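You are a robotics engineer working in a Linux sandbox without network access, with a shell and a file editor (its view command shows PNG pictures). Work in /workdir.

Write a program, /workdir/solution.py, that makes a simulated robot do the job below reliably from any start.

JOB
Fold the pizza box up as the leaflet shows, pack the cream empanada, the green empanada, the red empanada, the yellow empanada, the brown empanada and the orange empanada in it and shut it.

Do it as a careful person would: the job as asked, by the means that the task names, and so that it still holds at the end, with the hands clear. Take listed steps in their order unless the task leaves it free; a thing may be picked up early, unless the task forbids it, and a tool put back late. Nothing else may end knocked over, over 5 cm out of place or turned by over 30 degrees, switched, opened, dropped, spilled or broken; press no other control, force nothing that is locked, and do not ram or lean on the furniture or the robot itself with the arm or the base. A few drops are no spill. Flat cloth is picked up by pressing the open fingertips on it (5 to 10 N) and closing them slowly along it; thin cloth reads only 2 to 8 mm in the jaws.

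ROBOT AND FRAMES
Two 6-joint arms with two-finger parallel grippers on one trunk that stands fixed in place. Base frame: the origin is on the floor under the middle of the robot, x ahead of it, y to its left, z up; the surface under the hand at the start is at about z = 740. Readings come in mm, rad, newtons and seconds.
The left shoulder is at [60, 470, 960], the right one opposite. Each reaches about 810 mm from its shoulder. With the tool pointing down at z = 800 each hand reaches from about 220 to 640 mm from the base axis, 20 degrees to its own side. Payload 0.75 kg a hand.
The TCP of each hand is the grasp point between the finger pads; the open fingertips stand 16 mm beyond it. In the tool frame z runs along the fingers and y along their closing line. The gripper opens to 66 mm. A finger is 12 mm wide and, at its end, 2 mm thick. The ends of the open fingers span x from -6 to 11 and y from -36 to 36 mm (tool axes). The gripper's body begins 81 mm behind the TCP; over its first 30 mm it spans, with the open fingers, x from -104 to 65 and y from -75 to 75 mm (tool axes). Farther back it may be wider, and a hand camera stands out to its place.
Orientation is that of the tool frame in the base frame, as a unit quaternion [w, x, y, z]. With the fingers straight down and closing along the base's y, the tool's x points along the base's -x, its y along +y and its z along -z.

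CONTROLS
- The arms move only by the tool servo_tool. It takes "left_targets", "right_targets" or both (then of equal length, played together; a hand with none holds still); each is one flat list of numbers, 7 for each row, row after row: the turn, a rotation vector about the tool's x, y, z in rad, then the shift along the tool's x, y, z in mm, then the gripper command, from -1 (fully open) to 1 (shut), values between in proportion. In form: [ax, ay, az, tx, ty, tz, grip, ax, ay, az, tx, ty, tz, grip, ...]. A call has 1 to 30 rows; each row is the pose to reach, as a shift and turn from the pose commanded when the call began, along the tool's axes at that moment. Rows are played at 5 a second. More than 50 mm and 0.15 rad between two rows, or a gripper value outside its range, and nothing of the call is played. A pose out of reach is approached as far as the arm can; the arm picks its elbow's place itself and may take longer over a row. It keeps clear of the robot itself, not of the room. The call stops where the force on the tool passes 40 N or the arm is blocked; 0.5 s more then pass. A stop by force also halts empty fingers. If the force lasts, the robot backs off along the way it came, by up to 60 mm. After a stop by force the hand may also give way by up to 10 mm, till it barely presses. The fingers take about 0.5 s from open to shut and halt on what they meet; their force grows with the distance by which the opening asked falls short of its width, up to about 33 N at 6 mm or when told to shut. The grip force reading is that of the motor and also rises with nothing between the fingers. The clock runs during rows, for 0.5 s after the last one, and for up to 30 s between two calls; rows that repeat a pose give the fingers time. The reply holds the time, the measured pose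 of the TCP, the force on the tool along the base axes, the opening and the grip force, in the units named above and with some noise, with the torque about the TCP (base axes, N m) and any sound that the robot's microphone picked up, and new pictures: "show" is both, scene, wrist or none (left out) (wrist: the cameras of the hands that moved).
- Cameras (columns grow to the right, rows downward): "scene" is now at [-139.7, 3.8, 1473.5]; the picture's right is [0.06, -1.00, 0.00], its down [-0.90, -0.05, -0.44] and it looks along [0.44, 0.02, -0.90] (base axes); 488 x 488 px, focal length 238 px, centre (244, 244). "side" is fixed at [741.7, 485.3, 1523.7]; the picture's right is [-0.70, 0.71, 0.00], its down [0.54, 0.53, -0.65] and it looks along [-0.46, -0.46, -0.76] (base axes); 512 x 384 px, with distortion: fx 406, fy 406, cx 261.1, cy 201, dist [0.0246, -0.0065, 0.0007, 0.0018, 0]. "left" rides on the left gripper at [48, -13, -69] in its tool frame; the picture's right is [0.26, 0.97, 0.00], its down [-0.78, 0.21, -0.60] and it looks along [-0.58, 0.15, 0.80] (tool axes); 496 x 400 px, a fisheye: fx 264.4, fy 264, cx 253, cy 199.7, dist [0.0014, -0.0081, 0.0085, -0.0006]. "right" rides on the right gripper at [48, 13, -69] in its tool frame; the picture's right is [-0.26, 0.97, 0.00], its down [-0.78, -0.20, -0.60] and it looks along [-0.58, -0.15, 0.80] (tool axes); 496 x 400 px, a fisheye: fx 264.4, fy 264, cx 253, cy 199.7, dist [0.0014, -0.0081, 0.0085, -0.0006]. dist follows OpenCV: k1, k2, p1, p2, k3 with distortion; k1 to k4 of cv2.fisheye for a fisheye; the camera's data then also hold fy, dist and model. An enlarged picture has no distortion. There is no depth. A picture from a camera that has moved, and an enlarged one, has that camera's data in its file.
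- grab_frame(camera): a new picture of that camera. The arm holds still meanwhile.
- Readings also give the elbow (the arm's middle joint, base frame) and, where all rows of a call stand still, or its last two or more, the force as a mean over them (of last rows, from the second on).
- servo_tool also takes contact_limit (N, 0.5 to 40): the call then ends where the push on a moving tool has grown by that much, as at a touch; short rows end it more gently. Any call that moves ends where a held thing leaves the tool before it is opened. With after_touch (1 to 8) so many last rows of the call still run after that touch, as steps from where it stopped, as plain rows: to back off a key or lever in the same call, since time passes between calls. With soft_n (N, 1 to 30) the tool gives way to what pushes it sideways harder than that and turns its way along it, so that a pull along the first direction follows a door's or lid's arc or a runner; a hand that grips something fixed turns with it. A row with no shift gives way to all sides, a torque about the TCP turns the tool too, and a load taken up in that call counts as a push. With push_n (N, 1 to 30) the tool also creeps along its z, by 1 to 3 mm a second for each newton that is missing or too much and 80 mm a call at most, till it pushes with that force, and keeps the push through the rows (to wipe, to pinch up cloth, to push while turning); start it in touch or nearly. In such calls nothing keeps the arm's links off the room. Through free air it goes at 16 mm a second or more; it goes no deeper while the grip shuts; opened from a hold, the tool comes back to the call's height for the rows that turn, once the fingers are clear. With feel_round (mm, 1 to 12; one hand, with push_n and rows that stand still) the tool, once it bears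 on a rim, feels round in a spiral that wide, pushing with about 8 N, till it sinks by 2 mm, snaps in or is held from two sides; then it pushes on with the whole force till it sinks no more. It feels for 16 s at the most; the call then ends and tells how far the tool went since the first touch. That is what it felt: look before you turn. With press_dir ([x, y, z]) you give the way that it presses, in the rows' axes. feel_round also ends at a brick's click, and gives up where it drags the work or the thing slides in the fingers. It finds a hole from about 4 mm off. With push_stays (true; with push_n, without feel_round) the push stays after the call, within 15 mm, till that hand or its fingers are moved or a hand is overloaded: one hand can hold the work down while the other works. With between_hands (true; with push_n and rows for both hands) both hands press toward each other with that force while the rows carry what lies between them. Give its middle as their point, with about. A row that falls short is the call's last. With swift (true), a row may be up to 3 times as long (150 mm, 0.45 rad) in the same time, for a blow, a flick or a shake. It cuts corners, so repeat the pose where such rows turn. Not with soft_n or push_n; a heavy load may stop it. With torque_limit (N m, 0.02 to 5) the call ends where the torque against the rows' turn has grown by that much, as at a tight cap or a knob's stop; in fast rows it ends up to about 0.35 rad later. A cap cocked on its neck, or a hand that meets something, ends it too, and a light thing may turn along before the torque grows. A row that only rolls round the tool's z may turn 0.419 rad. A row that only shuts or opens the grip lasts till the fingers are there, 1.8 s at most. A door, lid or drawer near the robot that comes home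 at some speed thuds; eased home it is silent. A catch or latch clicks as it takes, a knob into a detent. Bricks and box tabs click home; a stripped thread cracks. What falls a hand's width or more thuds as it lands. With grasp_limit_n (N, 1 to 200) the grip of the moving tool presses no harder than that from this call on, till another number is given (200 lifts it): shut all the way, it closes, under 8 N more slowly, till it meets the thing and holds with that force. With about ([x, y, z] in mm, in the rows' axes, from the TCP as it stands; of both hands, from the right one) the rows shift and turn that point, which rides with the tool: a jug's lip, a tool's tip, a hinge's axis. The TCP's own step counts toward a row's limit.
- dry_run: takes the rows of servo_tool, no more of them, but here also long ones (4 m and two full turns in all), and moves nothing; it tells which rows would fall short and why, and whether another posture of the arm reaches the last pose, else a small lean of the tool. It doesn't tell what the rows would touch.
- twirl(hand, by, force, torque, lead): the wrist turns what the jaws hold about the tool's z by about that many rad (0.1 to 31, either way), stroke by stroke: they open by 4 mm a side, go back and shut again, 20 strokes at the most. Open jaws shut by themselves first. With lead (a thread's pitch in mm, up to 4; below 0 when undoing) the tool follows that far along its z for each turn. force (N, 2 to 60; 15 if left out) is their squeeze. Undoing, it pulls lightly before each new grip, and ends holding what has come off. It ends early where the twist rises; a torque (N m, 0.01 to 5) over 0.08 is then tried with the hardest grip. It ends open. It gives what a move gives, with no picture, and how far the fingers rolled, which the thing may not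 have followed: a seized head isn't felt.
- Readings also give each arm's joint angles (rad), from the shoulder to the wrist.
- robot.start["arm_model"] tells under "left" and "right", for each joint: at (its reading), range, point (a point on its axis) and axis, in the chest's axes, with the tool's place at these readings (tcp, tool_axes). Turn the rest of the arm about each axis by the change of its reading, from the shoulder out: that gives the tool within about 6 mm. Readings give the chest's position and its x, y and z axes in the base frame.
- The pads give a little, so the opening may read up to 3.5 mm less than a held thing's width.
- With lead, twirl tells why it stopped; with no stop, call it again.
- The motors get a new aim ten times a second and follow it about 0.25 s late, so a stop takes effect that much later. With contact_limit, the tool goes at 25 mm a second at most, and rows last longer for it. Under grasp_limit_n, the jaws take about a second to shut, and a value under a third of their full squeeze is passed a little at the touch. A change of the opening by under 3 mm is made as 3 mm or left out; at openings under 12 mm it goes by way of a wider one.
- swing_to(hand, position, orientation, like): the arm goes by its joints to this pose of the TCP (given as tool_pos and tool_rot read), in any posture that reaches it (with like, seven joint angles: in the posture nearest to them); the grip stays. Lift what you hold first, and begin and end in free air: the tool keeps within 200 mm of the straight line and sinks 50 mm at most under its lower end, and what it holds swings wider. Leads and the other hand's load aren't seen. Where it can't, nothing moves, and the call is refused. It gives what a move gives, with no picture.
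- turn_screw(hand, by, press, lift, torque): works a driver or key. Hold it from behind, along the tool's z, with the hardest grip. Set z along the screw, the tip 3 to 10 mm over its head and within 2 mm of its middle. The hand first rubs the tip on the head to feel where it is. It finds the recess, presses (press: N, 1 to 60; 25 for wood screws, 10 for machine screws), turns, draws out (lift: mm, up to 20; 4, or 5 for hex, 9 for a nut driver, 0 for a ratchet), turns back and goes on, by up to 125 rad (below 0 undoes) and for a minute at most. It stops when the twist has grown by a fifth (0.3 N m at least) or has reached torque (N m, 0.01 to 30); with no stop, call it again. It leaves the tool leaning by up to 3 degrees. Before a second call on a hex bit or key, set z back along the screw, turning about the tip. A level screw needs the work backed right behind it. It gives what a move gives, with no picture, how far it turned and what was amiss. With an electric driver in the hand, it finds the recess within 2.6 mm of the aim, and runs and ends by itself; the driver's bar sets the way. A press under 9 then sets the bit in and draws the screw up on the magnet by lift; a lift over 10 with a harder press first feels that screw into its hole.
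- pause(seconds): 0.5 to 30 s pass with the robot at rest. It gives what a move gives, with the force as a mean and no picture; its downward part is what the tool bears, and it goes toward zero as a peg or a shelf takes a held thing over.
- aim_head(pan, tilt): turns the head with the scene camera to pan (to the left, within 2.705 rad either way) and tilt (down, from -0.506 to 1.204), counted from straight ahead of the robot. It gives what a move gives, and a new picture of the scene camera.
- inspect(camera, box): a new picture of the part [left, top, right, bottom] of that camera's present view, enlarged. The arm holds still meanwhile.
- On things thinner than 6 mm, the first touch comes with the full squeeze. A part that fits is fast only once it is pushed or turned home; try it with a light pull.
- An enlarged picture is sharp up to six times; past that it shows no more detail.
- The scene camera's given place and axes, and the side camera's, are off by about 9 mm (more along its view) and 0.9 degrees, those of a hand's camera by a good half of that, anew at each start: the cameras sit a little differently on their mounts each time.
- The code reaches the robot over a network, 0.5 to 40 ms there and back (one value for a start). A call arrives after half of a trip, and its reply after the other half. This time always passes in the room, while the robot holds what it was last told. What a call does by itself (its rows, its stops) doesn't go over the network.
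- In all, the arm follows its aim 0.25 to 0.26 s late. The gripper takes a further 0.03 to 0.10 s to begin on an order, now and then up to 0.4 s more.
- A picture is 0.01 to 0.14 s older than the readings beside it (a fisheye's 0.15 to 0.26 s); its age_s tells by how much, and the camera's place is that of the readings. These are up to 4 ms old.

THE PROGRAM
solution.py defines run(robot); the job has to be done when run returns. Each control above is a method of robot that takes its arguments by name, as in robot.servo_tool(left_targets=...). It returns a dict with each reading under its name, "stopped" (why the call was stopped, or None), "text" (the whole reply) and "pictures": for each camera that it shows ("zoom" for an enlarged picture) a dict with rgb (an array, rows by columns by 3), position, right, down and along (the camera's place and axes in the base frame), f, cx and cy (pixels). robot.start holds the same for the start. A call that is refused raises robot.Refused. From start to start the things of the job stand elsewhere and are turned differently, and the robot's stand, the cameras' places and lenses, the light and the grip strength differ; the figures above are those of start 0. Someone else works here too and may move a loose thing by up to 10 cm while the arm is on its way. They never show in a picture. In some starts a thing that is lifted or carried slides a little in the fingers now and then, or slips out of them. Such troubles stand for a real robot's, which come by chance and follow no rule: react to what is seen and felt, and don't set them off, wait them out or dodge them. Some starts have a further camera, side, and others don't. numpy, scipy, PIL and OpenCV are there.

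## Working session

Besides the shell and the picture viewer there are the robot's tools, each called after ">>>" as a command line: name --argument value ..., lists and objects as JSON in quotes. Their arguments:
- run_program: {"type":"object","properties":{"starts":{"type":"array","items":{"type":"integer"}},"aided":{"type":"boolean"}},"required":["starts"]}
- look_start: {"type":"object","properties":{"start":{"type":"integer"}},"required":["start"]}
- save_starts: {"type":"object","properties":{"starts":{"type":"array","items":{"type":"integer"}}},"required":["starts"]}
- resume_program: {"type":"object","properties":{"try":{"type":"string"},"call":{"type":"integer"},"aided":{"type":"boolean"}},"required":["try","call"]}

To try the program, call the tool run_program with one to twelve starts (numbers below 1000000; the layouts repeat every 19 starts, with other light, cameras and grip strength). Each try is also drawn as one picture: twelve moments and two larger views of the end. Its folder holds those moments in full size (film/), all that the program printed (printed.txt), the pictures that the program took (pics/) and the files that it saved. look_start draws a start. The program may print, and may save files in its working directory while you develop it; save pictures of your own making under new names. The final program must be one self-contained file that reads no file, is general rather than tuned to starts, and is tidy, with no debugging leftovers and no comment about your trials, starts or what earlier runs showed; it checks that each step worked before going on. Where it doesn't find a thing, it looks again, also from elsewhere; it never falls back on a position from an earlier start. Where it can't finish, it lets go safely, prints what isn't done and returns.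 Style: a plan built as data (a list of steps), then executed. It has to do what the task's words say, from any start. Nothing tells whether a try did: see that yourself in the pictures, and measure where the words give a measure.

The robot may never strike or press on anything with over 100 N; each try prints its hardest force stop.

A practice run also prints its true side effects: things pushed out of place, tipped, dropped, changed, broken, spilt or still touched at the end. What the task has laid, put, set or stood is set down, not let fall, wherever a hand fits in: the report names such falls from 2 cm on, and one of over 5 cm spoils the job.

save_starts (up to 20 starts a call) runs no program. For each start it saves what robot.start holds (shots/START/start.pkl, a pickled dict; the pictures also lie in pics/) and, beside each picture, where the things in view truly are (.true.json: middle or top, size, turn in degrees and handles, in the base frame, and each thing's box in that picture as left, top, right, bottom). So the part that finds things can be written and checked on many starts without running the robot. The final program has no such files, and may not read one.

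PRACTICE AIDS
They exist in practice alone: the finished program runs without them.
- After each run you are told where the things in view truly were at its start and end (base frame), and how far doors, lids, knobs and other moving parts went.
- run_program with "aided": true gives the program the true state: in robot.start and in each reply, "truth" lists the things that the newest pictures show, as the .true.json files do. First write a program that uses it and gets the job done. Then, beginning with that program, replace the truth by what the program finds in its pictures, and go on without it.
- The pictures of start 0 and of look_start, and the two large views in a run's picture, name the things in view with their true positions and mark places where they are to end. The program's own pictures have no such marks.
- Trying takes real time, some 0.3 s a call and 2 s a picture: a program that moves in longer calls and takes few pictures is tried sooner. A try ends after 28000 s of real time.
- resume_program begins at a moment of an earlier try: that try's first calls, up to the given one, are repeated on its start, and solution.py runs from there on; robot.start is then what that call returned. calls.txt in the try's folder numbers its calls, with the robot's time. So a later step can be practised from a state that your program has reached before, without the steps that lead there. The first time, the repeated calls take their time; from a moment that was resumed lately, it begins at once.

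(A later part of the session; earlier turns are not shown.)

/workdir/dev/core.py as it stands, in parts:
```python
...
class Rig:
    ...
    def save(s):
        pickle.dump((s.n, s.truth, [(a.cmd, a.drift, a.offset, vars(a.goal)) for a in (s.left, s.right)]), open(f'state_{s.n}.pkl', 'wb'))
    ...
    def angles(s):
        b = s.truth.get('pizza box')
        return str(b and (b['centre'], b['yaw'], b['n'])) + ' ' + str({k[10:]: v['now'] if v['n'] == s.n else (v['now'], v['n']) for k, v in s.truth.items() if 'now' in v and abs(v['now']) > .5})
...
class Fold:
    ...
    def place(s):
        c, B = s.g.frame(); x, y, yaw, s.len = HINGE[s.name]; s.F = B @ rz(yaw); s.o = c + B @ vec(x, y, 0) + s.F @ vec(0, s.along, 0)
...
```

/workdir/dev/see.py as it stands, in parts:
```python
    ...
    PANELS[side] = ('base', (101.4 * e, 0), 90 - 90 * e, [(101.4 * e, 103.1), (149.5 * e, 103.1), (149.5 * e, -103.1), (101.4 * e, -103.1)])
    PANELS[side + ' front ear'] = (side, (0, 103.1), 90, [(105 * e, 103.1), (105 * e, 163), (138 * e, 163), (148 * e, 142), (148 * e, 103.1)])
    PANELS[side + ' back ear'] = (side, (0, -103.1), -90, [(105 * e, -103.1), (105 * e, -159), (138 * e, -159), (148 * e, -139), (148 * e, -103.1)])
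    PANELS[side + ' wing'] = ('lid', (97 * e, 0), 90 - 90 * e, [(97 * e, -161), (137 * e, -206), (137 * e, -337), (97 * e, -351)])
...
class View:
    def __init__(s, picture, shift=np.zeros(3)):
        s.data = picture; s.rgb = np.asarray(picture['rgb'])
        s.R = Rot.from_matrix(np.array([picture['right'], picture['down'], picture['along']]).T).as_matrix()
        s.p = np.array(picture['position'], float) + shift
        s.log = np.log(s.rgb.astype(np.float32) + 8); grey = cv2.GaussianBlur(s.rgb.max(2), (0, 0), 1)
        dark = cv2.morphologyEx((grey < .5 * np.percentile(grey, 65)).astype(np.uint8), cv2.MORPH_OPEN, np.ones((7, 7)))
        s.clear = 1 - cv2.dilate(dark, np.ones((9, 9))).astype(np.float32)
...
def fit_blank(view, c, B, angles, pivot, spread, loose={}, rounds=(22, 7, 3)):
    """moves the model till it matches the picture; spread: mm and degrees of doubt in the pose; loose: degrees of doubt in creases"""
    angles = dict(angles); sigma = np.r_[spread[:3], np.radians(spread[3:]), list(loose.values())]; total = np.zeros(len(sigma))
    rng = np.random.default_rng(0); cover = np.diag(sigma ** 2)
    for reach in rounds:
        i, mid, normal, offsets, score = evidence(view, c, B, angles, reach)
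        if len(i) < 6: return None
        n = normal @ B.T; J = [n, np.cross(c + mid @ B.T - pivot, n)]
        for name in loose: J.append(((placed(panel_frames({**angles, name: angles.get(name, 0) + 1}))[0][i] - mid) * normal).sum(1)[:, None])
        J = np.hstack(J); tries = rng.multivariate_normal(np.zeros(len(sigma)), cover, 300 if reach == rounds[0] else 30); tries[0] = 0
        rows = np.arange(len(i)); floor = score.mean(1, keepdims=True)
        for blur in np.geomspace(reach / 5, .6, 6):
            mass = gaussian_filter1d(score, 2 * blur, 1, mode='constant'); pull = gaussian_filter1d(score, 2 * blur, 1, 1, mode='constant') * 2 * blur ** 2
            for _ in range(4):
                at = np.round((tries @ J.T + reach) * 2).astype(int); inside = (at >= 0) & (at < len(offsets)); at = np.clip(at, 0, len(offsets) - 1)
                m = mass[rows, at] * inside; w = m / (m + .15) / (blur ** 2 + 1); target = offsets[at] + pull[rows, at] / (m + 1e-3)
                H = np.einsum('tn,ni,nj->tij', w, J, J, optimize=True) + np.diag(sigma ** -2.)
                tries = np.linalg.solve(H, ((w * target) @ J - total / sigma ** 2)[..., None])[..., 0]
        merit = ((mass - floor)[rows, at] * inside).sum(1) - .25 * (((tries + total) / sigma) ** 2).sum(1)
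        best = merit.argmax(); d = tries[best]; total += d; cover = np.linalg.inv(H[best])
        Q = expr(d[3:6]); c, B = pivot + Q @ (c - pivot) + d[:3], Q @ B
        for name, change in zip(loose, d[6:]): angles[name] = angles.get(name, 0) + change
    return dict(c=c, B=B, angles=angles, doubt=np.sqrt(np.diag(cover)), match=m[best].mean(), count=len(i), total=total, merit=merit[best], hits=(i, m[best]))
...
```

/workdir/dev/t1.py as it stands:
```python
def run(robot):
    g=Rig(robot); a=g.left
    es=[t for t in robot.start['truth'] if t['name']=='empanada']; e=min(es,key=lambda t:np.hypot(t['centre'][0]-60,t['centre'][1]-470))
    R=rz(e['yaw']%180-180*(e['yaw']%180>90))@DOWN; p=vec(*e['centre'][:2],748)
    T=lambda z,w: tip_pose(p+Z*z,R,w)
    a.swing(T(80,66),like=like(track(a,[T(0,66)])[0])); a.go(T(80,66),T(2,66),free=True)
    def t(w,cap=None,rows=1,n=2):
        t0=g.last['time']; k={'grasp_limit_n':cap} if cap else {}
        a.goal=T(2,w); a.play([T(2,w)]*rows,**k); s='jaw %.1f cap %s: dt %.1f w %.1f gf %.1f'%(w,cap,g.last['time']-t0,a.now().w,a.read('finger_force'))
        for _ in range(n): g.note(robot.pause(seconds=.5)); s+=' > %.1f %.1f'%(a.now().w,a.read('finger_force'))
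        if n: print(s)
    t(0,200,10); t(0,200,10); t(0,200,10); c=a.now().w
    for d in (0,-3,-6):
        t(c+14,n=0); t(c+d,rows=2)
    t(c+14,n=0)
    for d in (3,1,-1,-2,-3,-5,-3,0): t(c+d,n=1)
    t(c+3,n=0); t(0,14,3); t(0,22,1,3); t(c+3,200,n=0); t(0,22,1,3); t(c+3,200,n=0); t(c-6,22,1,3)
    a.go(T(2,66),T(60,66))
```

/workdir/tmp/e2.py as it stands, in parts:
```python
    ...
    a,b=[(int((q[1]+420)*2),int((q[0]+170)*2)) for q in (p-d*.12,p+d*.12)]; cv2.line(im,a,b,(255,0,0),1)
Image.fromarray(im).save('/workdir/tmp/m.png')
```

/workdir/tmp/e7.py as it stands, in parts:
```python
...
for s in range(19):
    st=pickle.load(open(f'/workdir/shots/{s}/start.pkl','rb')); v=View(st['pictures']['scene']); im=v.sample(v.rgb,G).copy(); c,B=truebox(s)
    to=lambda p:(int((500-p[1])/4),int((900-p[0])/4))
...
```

```bash
cd /workdir && mkdir -p src && cat > src/a_arm.py <<'E'
import cv2
import numpy as np
from scipy.ndimage import gaussian_filter1d, map_coordinates
from scipy.spatial.transform import Rotation

# ---------------------------------------------------------------- geometry (mm, degrees)

X, Y, Z = np.eye(3)
DOWN = np.diag([-1., 1., -1.])
TIP = np.array([5.4, 0, 16])
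OPEN = 66
TABLE = 740
CARD = 3


class Stuck(Exception):
    """A step that could not be done."""


def vec(*v): return np.array(v, float)
def norm(v, axis=-1): return np.linalg.norm(v, axis=axis)
def unit(v): return np.asarray(v, float) / norm(v)
def sind(d): return np.sin(np.radians(d))
def cosd(d): return np.cos(np.radians(d))
def bearing(v): return np.degrees(np.arctan2(v[1], v[0]))
def wrap(d): return (d + 180) % 360 - 180
def expr(v): return Rotation.from_rotvec(np.asarray(v, float)).as_matrix()
def logr(R): return Rotation.from_matrix(R).as_rotvec()
def turn(axis, d): return expr(unit(axis) * np.radians(d))
def rx(d): return turn(X, d)
def ry(d): return turn(Y, d)
def rz(d): return turn(Z, d)
def floats(v): return [float(x) for x in v]


class Pose:
    """Place and turn of the TCP, the opening, the opening to ask for, and the wrench the hand is to exert."""

    def __init__(self, p, R, w, load=np.zeros(6), jaw=None):
        self.p, self.R, self.w, self.load = np.array(p, float), R, w, load
        self.jaw = w if jaw is None else jaw

    def tip(self, finger=0):
        return self.p + self.R @ (TIP + Y * finger * self.w / 2)

    def moved(self, shift):
        return Pose(self.p + shift, self.R, self.w, self.load, self.jaw)

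    def blend(self, other, t):
        def mix(a, b): return a + (b - a) * t
        return Pose(mix(self.p, other.p), self.R @ expr(logr(self.R.T @ other.R) * t), mix(self.w, other.w),
                    mix(self.load, other.load), mix(self.jaw, other.jaw))


class Site:
    """A level frame in which a hand's poses are given; tilt makes up for the error in that hand's reading."""

    def __init__(self, origin=np.zeros(3), axes=np.eye(3), tilt=np.eye(3)):
        self.origin, self.axes, self.tilt = origin, axes, tilt

    def sub(self, at, way=0):
        return Site(self.world(at), self.axes @ rz(way), self.tilt)

    def world(self, at):
        return self.origin + self.axes @ np.asarray(at, float)

    def local(self, point):
        return (point - self.origin) @ self.axes

    def pose(self, at, R, w, finger=0, force=(0, 0, 0), moment=(0, 0, 0), jaw=None):
        """The pose that has one fingertip (or, for finger 0, the middle between the tips) at a place."""
        R = self.tilt @ self.axes @ R
        lever, force = R @ (TIP + Y * finger * w / 2), self.axes @ force
        load = np.r_[force, np.cross(lever / 1000, force) + self.axes @ moment]
        return Pose(self.world(at) - lever, R, w, load, jaw)


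ROOM = Site()

# ---------------------------------------------------------------- arms

JOINTS = [0, 1, 3, 4, 5, 6]
SPRING = vec(68, 330, 190, 70, 80, 25)              # N m per rad
STICK = vec(3.7, 11.3, 9.5, 5, 3, 8) / 1000         # rad that a joint lags by its friction
SAG = vec(0, 36, 20, 50, 45, 0) / 1000              # rad per metre of lever under the hand's weight


class Arm:
    """One arm. Its orders lead the wanted poses by what the soft joints will give."""

    def __init__(self, rig, name):
        self.rig, self.name = rig, name
        model, chest = rig.arm_model[name], np.array(rig.last['chest position'])
        self.axes = [unit(model['axis'][j]) for j in JOINTS]
        self.points = [chest + model['point'][j] for j in JOINTS]
        self.rest, self.limits = np.array(model['at'])[JOINTS], np.array(model['range'])[JOINTS]
        self.tcp, self.frame = chest + model['tcp'], Rotation.from_matrix(np.array(model['tool_axes']).T).as_matrix()
        self.lag, self.lead, self.stick = np.zeros(6), np.zeros(6), 1
        self.mount = np.zeros(3)
        self.goal = self.now()
        self.sync()

    def read(self, key): return self.rig.last[f'{self.name}_{key}']
    def joints(self): return np.array(self.read('joint angles'))[JOINTS]
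    def force(self): return np.array(self.read('wrist_force'))
    def grip(self): return self.read('finger_force')

    def now(self):
        w, x, y, z = self.read('tool_rot')
        return Pose(self.read('tool_pos'), Rotation.from_quat([x, y, z, w]).as_matrix(), self.read('width'))

    def sync(self):
        now = self.now()
        self.order = Pose(now.p + self.lead[:3] * 1000, expr(self.lead[3:]) @ now.R, now.w, jaw=self.goal.jaw)

    def forward(self, q):
        R, t, joints = np.eye(3), np.zeros(3), []
        for axis, point, angle in zip(self.axes, self.points, q - self.rest):
            a, p = R @ axis, R @ point + t
            Q = expr(a * angle)
            R, t = Q @ R, Q @ (t - p) + p
            joints.append((a, p))
        tcp, (axes, points) = R @ self.tcp + t, np.moveaxis(joints, 1, 0)
        return tcp, R @ self.frame, np.c_[np.cross(axes, tcp - points) / 1000, axes].T

    def solve(self, pose, q):
        for _ in range(25):
            p, R, J = self.forward(q)
            error = np.r_[(pose.p - p) / 1000, logr(pose.R @ R.T)]
            if np.abs(error).max() < 5e-5:
                break
            step = J.T @ np.linalg.solve(J @ J.T + 1e-6 * np.eye(6), error)
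            q = q + step * min(1, .4 / np.abs(step).max())
        return q, J, np.abs(error).max() < 1e-3

    def ease(self, poses):
        """How far (rad) the joints stay from their ends along these poses, and the posture for the first."""
        q = vec(np.radians(bearing(poses[0].p - self.points[0])), .3, 1.4, 0, 1.4, 0)
        q[5] = np.radians(bearing(self.forward(q)[1].T @ poses[0].R[:, 0]))
        path = []
        for pose in poses:
            q, _, reached = self.solve(pose, q)
            if not reached:
                return -9, None
            path.append(q)
        path = np.array(path)
        path[:, 5] -= 2 * np.pi * np.round((path[:, 5].max() + path[:, 5].min()) / 4 / np.pi)
        return min((path - self.limits[:, 0]).min(), (self.limits[:, 1] - path).min(), np.abs(path[:, 4]).min()), path[0]

    def swing(self, pose, posture=None):
        posture = self.ease([pose])[1] if posture is None else posture
        like = {} if posture is None else {'like': floats(np.insert(posture, 2, 0))}
        x, y, z, w = Rotation.from_matrix(pose.R).as_quat()
        self.rig.call('swing_to', hand=self.name, position=floats(pose.p), orientation=floats((w, x, y, z)), **like)
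        self.order = self.goal = Pose(pose.p, pose.R, self.goal.w, jaw=self.goal.jaw)
        self.lag, self.stick = np.zeros(6), 1

    def follow(self, poses):
        """The Jacobian and the joints' lag at each of these poses."""
        (q, J, _), lag = self.solve(self.goal, self.joints()), self.lag
        states = [(J, lag)]
        for pose in poses:
            after, J, _ = self.solve(pose, q)
            lag, q = np.clip(lag + (after - q) / .002, -1, 1), after
            states.append((J, lag))
        return states

    def rub(self, *poses):
        """The force that the joints' friction adds to the reading: now, or after these poses."""
        J, lag = self.follow(poses)[-1]
        return -np.linalg.solve(J.T, SPRING * STICK * self.stick * lag)[:3]

    def go(self, *way, step=30., turn_step=5., rows=1, jaw_step=25., free=False, **options):
        """Moves through the poses; free says that the hand ends in free air. Returns why it stopped, if it did."""
        poses = []
        for a, b in zip((self.goal, *way), way):
            n = int(np.ceil(max(rows, norm(b.p - a.p) / step, np.degrees(norm(logr(a.R.T @ b.R))) / turn_step,
                                abs(b.jaw - a.jaw) / jaw_step, norm(b.load - a.load) / 10)))
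            poses += [a.blend(b, (i + 1) / n) for i in range(n)]
        orders, last = [], self.order
        for pose, (J, self.lag) in zip(poses, self.follow(poses)[1:]):
            self.lead = J @ (STICK * self.stick * self.lag + SAG * J[2] + J.T @ pose.load / SPRING)
            order = Pose(pose.p + self.lead[:3] * 1000, expr(self.lead[3:]) @ pose.R, pose.w, jaw=pose.jaw)
            n = 1 + int(max(norm(order.p - last.p) / 48, norm(logr(last.R.T @ order.R)) / .145))
            orders += [(last.blend(order, (i + 1) / n), pose) for i in range(n)]
            last = order
        for first in range(0, len(orders), 30):
            part, base = orders[first:first + 30], self.order
            flat = [v for o, _ in part for v in (*logr(base.R.T @ o.R), *(o.p - base.p) @ base.R, np.clip(1 - o.jaw / 33, -1, 1))]
            reply = self.rig.call('servo_tool', **{self.name + '_targets': floats(flat)}, **options)
            self.order, self.goal = part[-1]
            if 'commanded pose is now the measured' in reply['text'] or 'out of reach' in reply['text']:
                now = self.now()
                self.lead, self.goal = np.zeros(6), Pose(now.p, now.R, now.w, jaw=self.goal.jaw)
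                self.sync()
            if reply['stopped']:
                return reply['stopped']
        if free:
            self.sync()
        return None


class Rig:
    def __init__(self, robot):
        self.robot, self.last, self.arm_model = robot, robot.start, robot.start['arm_model']
        self.left, self.right = Arm(self, 'left'), Arm(self, 'right')

    def call(self, tool, **arguments):
        reply = getattr(self.robot, tool)(**arguments)
        if 'right_tool_pos' in reply:
            self.last = reply
        return reply

E
cat > src/b_see.py <<'E'

# ---------------------------------------------------------------- the blank: origin on its floor, y toward the front wall

# name: parent, a point of the crease, the way out from the crease, outline
PANELS = {
    'floor': (None, None, None, [(-101.4, -106.6), (101.4, -106.6), (101.4, 106.6), (-101.4, 106.6)]),
    'front': ('floor', (0, 106.6), 90, [(102, 106.6), (102, 154.7), (-102, 154.7), (-102, 106.6)]),
    'top': ('front', (0, 154.7), 90, [(99, 154.7), (99, 161.4), (-99, 161.4), (-99, 154.7)]),
    'inner': ('top', (0, 161.4), 90, [(99, 161.4), (96.5, 207.3), (-96.5, 207.3), (-99, 161.4)]),
    'back': ('floor', (0, -106.6), -90, [(102, -106.6), (102, -155), (-102, -155), (-102, -106.6)]),
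    'lid': ('back', (0, -155), -90, [(97, -155), (97, -358), (-97, -358), (-97, -155)]),
    'flap': ('lid', (0, -358), -90, [(92.5, -358), (81, -398), (-81, -398), (-92.5, -358)]),
}
for _side, _e in (('far', 1), ('near', -1)):
    for _name, _parent, _point, _way, _outline in (
            ('side', 'floor', (101.4, 0), 90 - 90 * _e, [(101.4, 103.1), (149, 103.1), (149, -103.1), (101.4, -103.1)]),
            ('front ear', _side + ' side', (0, 103.1), 90, [(105, 103.1), (105, 163), (138, 163), (148, 142), (148, 103.1)]),
            ('back ear', _side + ' side', (0, -103.1), -90, [(105, -103.1), (105, -158), (138, -158), (148, -139), (148, -103.1)]),
            ('wing', 'lid', (97, 0), 90 - 90 * _e, [(97, -161), (114, -171), (137, -204), (137, -337), (97, -351)])):
        PANELS[f'{_side} {_name}'] = (_parent, (_point[0] * _e, _point[1]), _way, [(x * _e, y) for x, y in _outline])


def panel_frames(angles):
    """The turn and shift that take each panel from the flat blank to its folded place."""
    frames = {'floor': (np.eye(3), np.zeros(3))}
    for name, (parent, point, way, _) in PANELS.items():
        if parent:
            (R, t), Q, p = frames[parent], turn(rz(way) @ -Y, angles.get(name, 0)), vec(*point, -CARD / 2)
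            frames[name] = (R @ Q, R @ (p - Q @ p) + t)
    return frames


def blank_pieces():
    """The creases, cut edges and slots in short pieces: panel, kind, middle, run."""
    lines = [('floor', (37.5 * e, y), (74.5 * e, y), 'edge') for e in (1, -1) for y in (97.3, 102.5)]
    for name, (parent, _, _, outline) in PANELS.items():
        if parent:
            lines.append((parent, outline[-1], outline[0], name))
            for a, b in zip(outline, outline[1:]):
                middle = (vec(*a) + b) / 2
                if not any(p == name and abs((middle - q) @ rz(way)[:2, 0]) < .1 for p, q, way, _ in PANELS.values()):
                    lines.append((name, a, b, 'edge'))
    pieces = []
    for panel, a, b, kind in lines:
        a, b = vec(*a, -CARD / 2 * (kind == 'edge')), vec(*b, -CARD / 2 * (kind == 'edge'))
        n = int(round(norm(b - a) / 20))
        pieces += [(panel, kind, a + (b - a) * (i + .5) / n, (b - a) / n) for i in range(n)]
    return (np.array(column) for column in zip(*pieces))


OWNERS, KINDS, MIDDLES, RUNS = blank_pieces()


def folded_pieces(frames):
    R, t = (np.array([frames[name][k] for name in OWNERS]) for k in (0, 1))
    return np.einsum('nij,nj->ni', R, MIDDLES) + t, np.einsum('nij,nj->ni', R, RUNS), R[:, :, 2]


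def hidden(points, eye, frames):
    """Which of the pieces lie behind another panel."""
    result = np.zeros(len(points), bool)
    for name, (R, t) in frames.items():
        a, e = ((p - t) @ R + Z * CARD / 2 for p in (points, eye))
        k = a[:, 2] / (a[:, 2] - e[2] + 1e-9)
        outline = np.array(PANELS[name][3])
        run, to = np.roll(outline, -1, 0) - outline, (a + (e - a) * k[:, None])[:, None, :2] - outline
        side = run[:, 0] * to[..., 1] - run[:, 1] * to[..., 0]
        result |= (k * norm(e - a) > 4) & (k < 1) & ((side > 0).all(1) | (side < 0).all(1)) & (OWNERS != name)
    return result


# ---------------------------------------------------------------- pictures

class View:
    def __init__(self, picture, shift=np.zeros(3)):
        self.camera, self.rgb = picture, np.ascontiguousarray(picture['rgb'])
        self.R = Rotation.from_matrix(np.array([picture[k] for k in ('right', 'down', 'along')]).T).as_matrix()
        self.p = np.array(picture['position'], float) + shift
        self.log = np.log(self.rgb.astype(np.float32) + 8)
        light = cv2.GaussianBlur(self.rgb.max(2), (0, 0), 1)
        dark = cv2.morphologyEx((light < .5 * np.percentile(light, 65)).astype(np.uint8), cv2.MORPH_OPEN, np.ones((7, 7)))
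        self.clear = 1 - cv2.dilate(dark, np.ones((9, 9))).astype(np.float32)

    def pixels(self, points):
        camera = self.camera
        x, y, z = np.moveaxis((points - self.p) @ self.R, -1, 0)
        if camera.get('model') == 'fisheye':
            r = np.hypot(x, y) + 1e-9
            t = np.arctan2(r, z)
            k = t * np.polyval([*camera['dist'][::-1], 1], t * t) / r
        else:
            k = 1 / np.maximum(z, 1)
        return np.stack([camera['cx'] + camera['f'] * x * k, camera['cy'] + camera.get('fy', camera['f']) * y * k], -1) - .5

    def sample(self, image, points):
        """What the image shows at these points of the room."""
        at = self.pixels(points).astype(np.float32)
        values = cv2.remap(image, at.reshape(-1, at.shape[-2], 2), None, cv2.INTER_LINEAR)
        return values.reshape(at.shape[:-1] + image.shape[2:])


def mount_error(view, pose):
    """How far the hand camera sits from its given place (tool axes), from the outline of the fingertips."""
    corners = np.array([(14.8, 9.5, -4), (10.5, .3, 15.6), (.3, 0, 16), (-3.5, 0, -4)]) + Y * pose.w / 2
    edges = np.array([np.linspace(a, b, 8)[1:-1] for a, b in zip(corners, corners[1:])])
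    edges = pose.p + np.concatenate([edges, edges * (1, -1, 1)]) @ pose.R.T
    at = view.pixels(edges)
    out = (at[:, -1] - at[:, 0])[:, ::-1] * (1, -1)
    within = np.repeat(view.pixels(pose.p + np.array([(6, e * (pose.w / 2 + 1), 6) for e in (1, -1)]) @ pose.R.T), 3, 0)
    out *= (np.sign(((at.mean(1) - within) * out).sum(1)) / norm(out))[:, None]
    best = np.zeros(3)
    for span, count, blur in ((20, 33, 2), (2.5, 21, .8)):
        grey = cv2.GaussianBlur(view.rgb.mean(2).astype(np.float32), (0, 0), blur)
        shifts = best + np.stack(np.meshgrid(*[np.linspace(-span, span, count)] * 3), -1).reshape(-1, 3)
        at = view.pixels(edges - (shifts @ pose.R.T)[:, None, None])
        inside, outside = (map_coordinates(grey, np.moveaxis(at + e * blur * out[:, None], -1, 0)[::-1], order=1) for e in (-1, 1))
        scores = np.sqrt(np.maximum(outside - inside, 0) / np.percentile(grey, 65)).mean(2)
        best, worst_edge = shifts[scores.mean(1).argmax()], scores[scores.mean(1).argmax()].min()
    return best, worst_edge


def evidence(view, c, B, angles, reach):
    """For each piece in sight: how much the picture looks like it at each sideways offset, in half millimetres."""
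    frames, eye = panel_frames(angles), (view.p - c) @ B
    middle, run, up = folded_pieces(frames)
    far, normal = norm(middle - eye), np.cross(middle - eye, run)
    facing = np.abs((up * (middle - eye)).sum(1)) / far
    seen = ~hidden(middle, eye, frames) & (view.sample(view.clear, (c + middle @ B.T)[None])[0] > .9)
    seen = np.flatnonzero(seen & (norm(normal) / far > 7) & ((KINDS == 'edge') | (facing > .3)))
    normal, offsets = normal / norm(normal)[:, None], np.arange(-reach - 8, reach + 8.1, .5)
    scores = np.zeros((len(seen), len(offsets)))
    for row, i in zip(scores, seen):
        points = c + (middle[i] + np.linspace(-.45, .45, 10)[:, None, None] * run[i] + offsets[:, None] * normal[i]) @ B.T
        profile, clear = view.sample(view.log, points).mean(0), view.sample(view.clear, points).min(0) > .9
        grey, pixel = profile.mean(1), .8 * far[i] / view.camera['f']
        fine, wide = 2 * np.hypot(.6, pixel), 2 * np.hypot(2.2 * facing[i], pixel)
        step = gaussian_filter1d(profile, fine, 0, 1) * fine * 2.5
        line, valley = (np.maximum(gaussian_filter1d(grey, s, 0, 2), 0) * s * s for s in (fine, wide))
        edge = np.abs(step.mean(1)) + np.abs(step[:, 0] - step[:, 2]) + 2 * line
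        response = edge if KINDS[i] == 'edge' else 3 * valley + .5 * edge * (angles.get(KINDS[i], 0) > 20)
        response *= cv2.erode(clear.astype(np.uint8), np.ones((5, 1)))[:, 0]
        row[:] = response ** 2 / (cv2.dilate(response, np.ones((13, 1)))[:, 0] ** 2 + .06 ** 2)
    return seen, middle[seen], normal[seen], scores[:, 16:-16]


def fit_blank(view, c, B, angles, pivot, spread, loose, reaches):
    """Moves and folds the model till it matches the picture.

    spread is the doubt in the pose (three shifts, three turns about the pivot), loose that in single creases."""
    angles, sigma = dict(angles), np.r_[spread[:3], np.radians(spread[3:]), list(loose.values())]
    total, cover, chance = np.zeros(len(sigma)), np.diag(sigma ** 2), np.random.default_rng(0)
    for reach in reaches:
        seen, middle, normal, scores = evidence(view, c, B, angles, reach)
        if len(seen) < 8:
            return None
        bent = [folded_pieces(panel_frames({**angles, name: angles.get(name, 0) + 1}))[0][seen] for name in loose]
        J = np.column_stack([normal @ B.T, np.cross(c + middle @ B.T - pivot, normal @ B.T),
                             *[((b - middle) * normal).sum(1) for b in bent]])
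        tries = chance.multivariate_normal(np.zeros(len(sigma)), cover, 400 if reach == reaches[0] else 40)
        tries[0], rows = 0, np.arange(len(seen))
        for blur in np.geomspace(min(reach / 5, 5), .6, 6):
            mass, slope = (gaussian_filter1d(scores, 2 * blur, 1, order, mode='constant') for order in (0, 1))
            for _ in range(4):
                at = np.round((tries @ J.T + reach) * 2).astype(int)
                inside, at = (at >= 0) & (at <= 4 * reach), np.clip(at, 0, 4 * reach)
                match = mass[rows, at] * inside
                weight = match / (match + .15) / (blur ** 2 + 1)
                target = at / 2 - reach + slope[rows, at] * 2 * blur ** 2 / (match + 1e-3)
                H = (weight[:, None] * J.T) @ J + np.diag(sigma ** -2.)
                tries = np.linalg.solve(H, ((weight * target) @ J - total / sigma ** 2)[..., None])[..., 0]
        best = (((match - scores.mean(1)) * inside).sum(1) - .25 * (((tries + total) / sigma) ** 2).sum(1)).argmax()
        change, cover = tries[best], np.linalg.inv(H[best])
        total, Q = total + change, expr(change[3:6])
        c, B = pivot + Q @ (c - pivot) + change[:3], Q @ B
        for name, more in zip(loose, change[6:]):
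            angles[name] = angles.get(name, 0) + more
    return {'c': c, 'B': B, 'angles': angles, 'doubt': np.sqrt(np.diag(cover)), 'seen': seen, 'match': match[best]}


def crease_angle(view, c, B, angles, name, low, high):
    """The angle between low and high at which a panel's cut edges match the picture best, and how well."""
    own = np.flatnonzero((KINDS == 'edge') & np.array([name in lineage(owner) for owner in OWNERS]))
    candidates, merit = np.arange(low, high + 1, 1.), []
    for centre in candidates[::5] + 2:
        seen, middle, normal, scores = evidence(view, c, B, {**angles, name: centre}, 6)
        rows = np.flatnonzero(np.isin(seen, own))
        for angle in centre + np.arange(-2, 3):
            shift = ((folded_pieces(panel_frames({**angles, name: angle}))[0][seen] - middle) * normal).sum(1)
            at = np.clip(np.round(shift * 2).astype(int) + 12, 0, 24)
            merit.append(gaussian_filter1d(scores, 1.5, 1)[rows, at[rows]].sum() / (len(rows) + 2))
    merit = gaussian_filter1d(np.array(merit)[:len(candidates)], 1)
    return candidates[merit.argmax()], merit.max()


def lineage(name):
    return [name] + lineage(PANELS[name][0]) if name else []

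E
cat > dev/off.py <<'E'
import sys,json,glob,re,pickle,time
for f in ('a_arm','b_see'): exec(open(f'/workdir/src/{f}.py').read())
np.set_printoptions(precision=1, suppress=True, linewidth=170)
from PIL import Image
def q2r(q): return Rotation.from_quat([q[1], q[2], q[3], q[0]]).as_matrix()
def load(f):
    p=json.load(open(f[:-4]+'.json')); p['rgb']=np.array(Image.open(f).convert('RGB')); return p
def overlay(v,r,k=1,tag=''):
    im=cv2.resize(v.rgb,None,fx=k,fy=k,interpolation=cv2.INTER_CUBIC); mid,run,_=folded_pieces(panel_frames(r['angles']))
    for i,q in zip(r['seen'],r['match']):
        a,b=(v.pixels(r['c']+np.array([mid[i]-run[i]*.25,mid[i]+run[i]*.25])@r['B'].T)+.5)*k-.5
        cv2.line(im,tuple((a*16).astype(int)),tuple((b*16).astype(int)),(0,90,255) if q>.2 else (255,0,0),1,cv2.LINE_AA,4)
    cv2.putText(im,tag,(5,18),0,.55,(255,0,255),1); return im
def montage(ims,cols,f='/workdir/tmp/m.png'):
    h=max(i.shape[0] for i in ims); w=max(i.shape[1] for i in ims); M=np.zeros(((len(ims)+cols-1)//cols*h,cols*w,3),np.uint8)
    for n,i in enumerate(ims): M[n//cols*h:n//cols*h+i.shape[0],n%cols*w:n%cols*w+i.shape[1]]=i
    Image.fromarray(M).save(f)
def things(s):
    seen={}
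    for cam in ('scene','right','left','side'):
        try: T=json.load(open(f'/workdir/shots/{s}/pics/000_{cam}.true.json'))
        except: continue
        for t in (T if isinstance(T,list) else T['things']): seen[t['name']+(str(t['centre']) if t['name']=='empanada' else '')]=t
    return seen
def truebox(s):
    t=things(s)['pizza box']; return vec(*t['centre'][:2],743),rz(t['yaw']-180)
def start(s): return pickle.load(open(f'/workdir/shots/{s}/start.pkl','rb'))
E
cat > tmp/e8.py <<'E'
exec(open('/workdir/dev/off.py').read())
ims=[]; shift=vec(1.2,3.5,1.5); MR=np.array([[-0.256, -0.776, -0.576], [0.967, -0.205, -0.155], [0.002, -0.596, 0.803]])
base={'far side':76,'far wing':77,'flap':78}
for n,(x,y,yaw),ang,name in ((389,(438,-253,2),{'near side':64,'near wing':30},'near wing'),(402,(438,-253,2),{'near side':64,'near wing':33},'near wing'),(448,(441,-254,3),{'near side':64,'near wing':34},'near wing'),(451,(441,-254,3),{'near side':64,'near wing':34},'near side'),(457,(445,-259,4),{'near side':73,'near wing':34},'near side'),(369,(403,-203,0),{'near side':64,'far side':41,'near wing':30},'far side'),(460,(445,-259,4),{'near side':73,'near wing':34},'top'),(554,(444,-274,4),{'near side':73,'near wing':34},'top'),(553,(444,-274,4),{'near side':73,'near wing':34},'top')):
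    p=load(f'/workdir/runs/066_start4/pics/{n}_right.png'); v=View(p); R=v.R@MR.T; tip=v.p+R@(TIP-vec(47.7,12.8,-69.3)); v=View(p,R@shift); A={**base,**ang}; t=time.time()
    A0={**A,name:A.get(name,0)+12}
    r=fit_blank(v,vec(x,y,743),rz(yaw),A0,tip,vec(10,10,6,3,3,4),{name:15},(24,7,3))
    a=crease_angle(v,r['c'],r['B'],r['angles'],name,0,95)
    print(n,len(r['seen']),'%.2f'%r['match'].mean(),'tip err',(tip-r['c'])@r['B']-(tip-vec(x,y,743))@rz(yaw),'rot',np.degrees(logr(r['B']@rz(yaw).T)),'sd',r['doubt'][:3],np.degrees(r['doubt'][3:6]),name,A.get(name,0),'%.0f'%r['angles'][name],np.round(a,2),'h %.0f'%((tip-r['c'])@r['B'])[2],'%.1fs'%(time.time()-t))
    ims.append(overlay(v,r,1,str(n)))
montage(ims,3)
E
python3 tmp/e8.py
```

```text
389 111 0.32 tip err [ 5.8 -9.8  2.2] rot [2.2 3.1 1.7] sd [0.8 0.6 1. ] [0.1 0.3 0.1] near wing 30 34 [95.   0.4] h 98 0.7s
402 93 0.42 tip err [ 3.7  9.9 -0.6] rot [1.4 4.6 4.2] sd [0.6 1.6 1.3] [0.1 0.3 0.1] near wing 33 24 [85.   0.4] h 55 0.6s
448 99 0.39 tip err [ 5.6  8.2 -2.3] rot [0.8 2.5 4. ] sd [0.5 0.8 0.9] [0.1 0.2 0.1] near wing 34 32 [31.   0.4] h 61 0.6s
451 36 0.45 tip err [ 0.8 10.5  2.2] rot [-4.  -0.   3.7] sd [2.  2.2 3.3] [0.8 0.5 0.4] near side 64 90 [63.   0.4] h 101 0.3s
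457 50 0.41 tip err [ 2.5  2.1 -3. ] rot [-3.2 -1.9  4. ] sd [2.  2.3 2.3] [0.4 0.6 0.3] near side 73 72 [72.   0.5] h 60 0.4s
369 49 0.45 tip err [-5.5 -0.  -5.3] rot [-3.5 -2.3  3.4] sd [1.9 2.4 2.3] [0.6 1.3 0.3] far side 41 41 [19.   0.5] h 82 0.4s
460 53 0.35 tip err [ 4.3 -5.2  4.9] rot [-3.2  0.4  2.5] sd [3.9 1.  1.5] [0.5 1.1 0.3] top 0 -0 [0.  0.3] h 98 0.4s
554 54 0.39 tip err [ 2.  -1.4 -3.8] rot [-2.3 -1.3  2.7] sd [2.3 0.7 1.2] [0.5 0.7 0.3] top 0 1 [0.  0.4] h 49 0.4s
553 45 0.29 tip err [ 0.5 -4.4 -2. ] rot [-0.6  0.2  2.9] sd [2.5 0.6 1.2] [0.8 0.5 0.4] top 0 -1 [66.   0.3] h -2 0.3s
```

View /workdir/tmp/m.png

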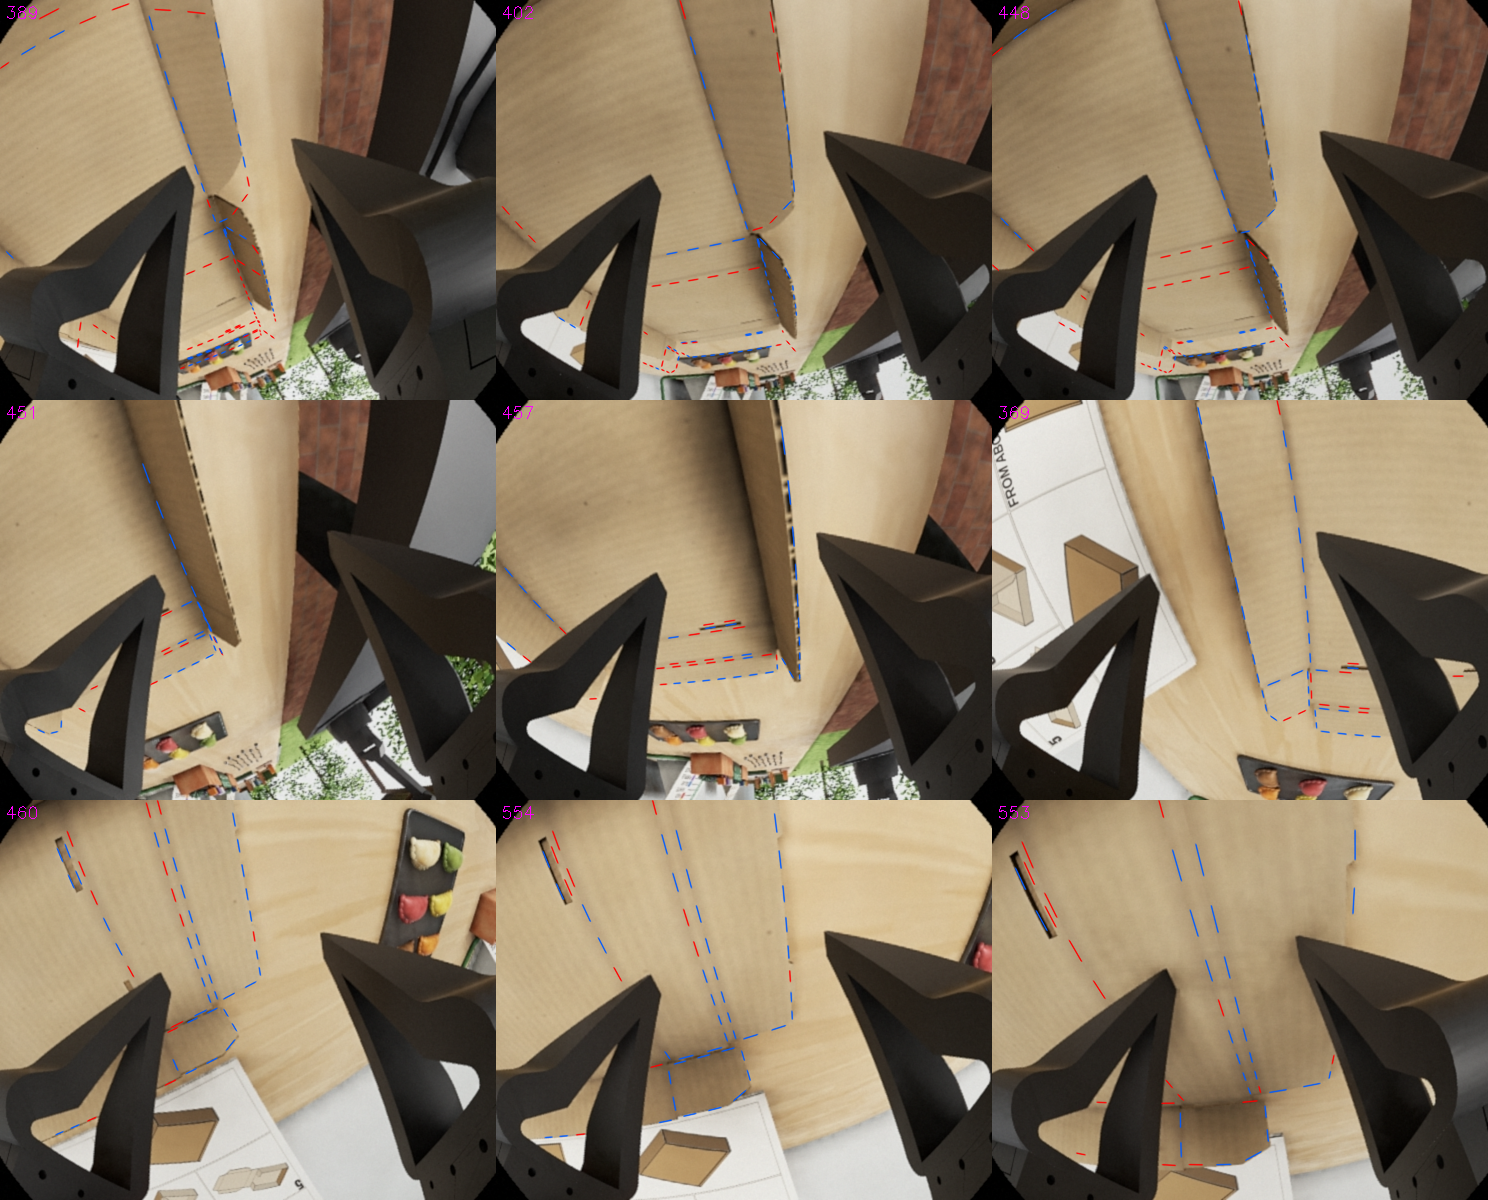

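```bash
cd /workdir && python3 - <<'E'
s=open('src/b_see.py').read()
old=s[s.index('def evidence('):s.index('def fit_blank(')]
new='''def evidence(view, c, B, angles, reach):
    """For each piece in sight: how much the picture looks like it at each sideways offset.

    Offsets go in half steps; a step is a millimetre close to the camera and grows with the distance."""
    frames, eye = panel_frames(angles), (view.p - c) @ B
    middle, run, up = folded_pieces(frames)
    far, normal = norm(middle - eye), np.cross(middle - eye, run)
    facing = np.abs((up * (middle - eye)).sum(1)) / far
    seen = ~hidden(middle, eye, frames) & (view.sample(view.clear, (c + middle @ B.T)[None])[0] > .9)
    seen = np.flatnonzero(seen & (norm(normal) / far > 7) & (eye[2] / far > .35) & ((KINDS == 'edge') | (facing > .3)))
    size = np.maximum(1, far / view.camera['f'])
    normal, offsets = normal / norm(normal)[:, None], np.arange(-reach - 8, reach + 8.1, .5)
    scores = np.zeros((len(seen), len(offsets)))
    for row, i in zip(scores, seen):
        points = middle[i] + np.linspace(-.45, .45, 10)[:, None, None] * run[i] + offsets[:, None] * size[i] * normal[i]
        profile, clear = (view.sample(image, c + points @ B.T).mean(0) for image in (view.log, view.clear))
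        grey, pixel = profile.mean(1), .8 * far[i] / view.camera['f']
        fine, wide = (2 * np.hypot(width, pixel) / size[i] for width in (.7, 2.2 * facing[i]))
        step = gaussian_filter1d(profile, fine, 0, 1) * fine * 2.5
        line, valley = (np.maximum(gaussian_filter1d(grey, s, 0, 2), 0) * s * s for s in (fine, wide))
        edge = np.abs(step.mean(1)) + np.abs(step[:, 0] - step[:, 2]) + 2 * line
        response = edge if KINDS[i] == 'edge' else 3 * valley + .5 * edge * (angles.get(KINDS[i], 0) > 20)
        response = gaussian_filter1d(response, 1.2) * cv2.erode((clear > .95).astype(np.uint8), np.ones((5, 1)))[:, 0]
        row[:] = response ** 2 / (cv2.dilate(response, np.ones((17, 1)))[:, 0] ** 2 + .05 ** 2)
    return seen, middle[seen], (normal / size[:, None])[seen], scores[:, 16:-16]


'''
open('src/b_see.py','w').write(s.replace(old,new))
E
python3 tmp/e8.py
```

```text
389 67 0.32 tip err [ 11.3 -10.5  -6. ] rot [ 3.6 -1.1  0. ] sd [1.1 1.6 2.2] [1.  0.8 0.2] near wing 30 43 [0.  0.4] h 89 0.5s
402 49 0.58 tip err [ 6.6 -0.1 -6.1] rot [-3.5  2.   3.8] sd [1.  3.3 2.1] [0.5 0.6 0.2] near wing 33 34 [34.   0.5] h 49 0.4s
448 50 0.62 tip err [ 6.5  1.5 -5. ] rot [-3.6  1.9  3.7] sd [0.6 1.2 1.3] [0.5 0.3 0.2] near wing 34 35 [84.   0.5] h 58 0.4s
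451 37 0.48 tip err [ 0.9 10.5  2.3] rot [-4.1 -0.1  3.9] sd [2.  2.4 3.6] [0.9 0.6 0.4] near side 64 91 [91.   0.5] h 101 0.4s
457 49 0.48 tip err [ 2.5 -0.7 -3.1] rot [-3.6 -1.9  4. ] sd [2.1 2.4 2.4] [0.4 0.6 0.3] near side 73 72 [72.   0.6] h 60 0.4s
369 49 0.50 tip err [-4.8 -0.9 -5.5] rot [-3.7 -2.6  3.2] sd [1.9 2.4 2.3] [0.6 1.3 0.3] far side 41 40 [38.   0.6] h 82 0.4s
460 53 0.39 tip err [ 4.4 -5.8  5.8] rot [-3.3  0.2  2.5] sd [3.8 1.  1.5] [0.5 1.  0.3] top 0 0 [0.  0.3] h 99 0.4s
554 54 0.44 tip err [ 2.1 -1.6 -3.5] rot [-2.4 -1.4  2.5] sd [2.2 0.7 1.2] [0.5 0.7 0.3] top 0 1 [1.  0.4] h 49 0.5s
553 42 0.35 tip err [ 0.4 -4.5 -1.9] rot [-1.3  0.   2.8] sd [2.5 0.6 1.6] [1.4 0.7 0.4] top 0 -1 [66.   0.3] h -2 0.4s
```

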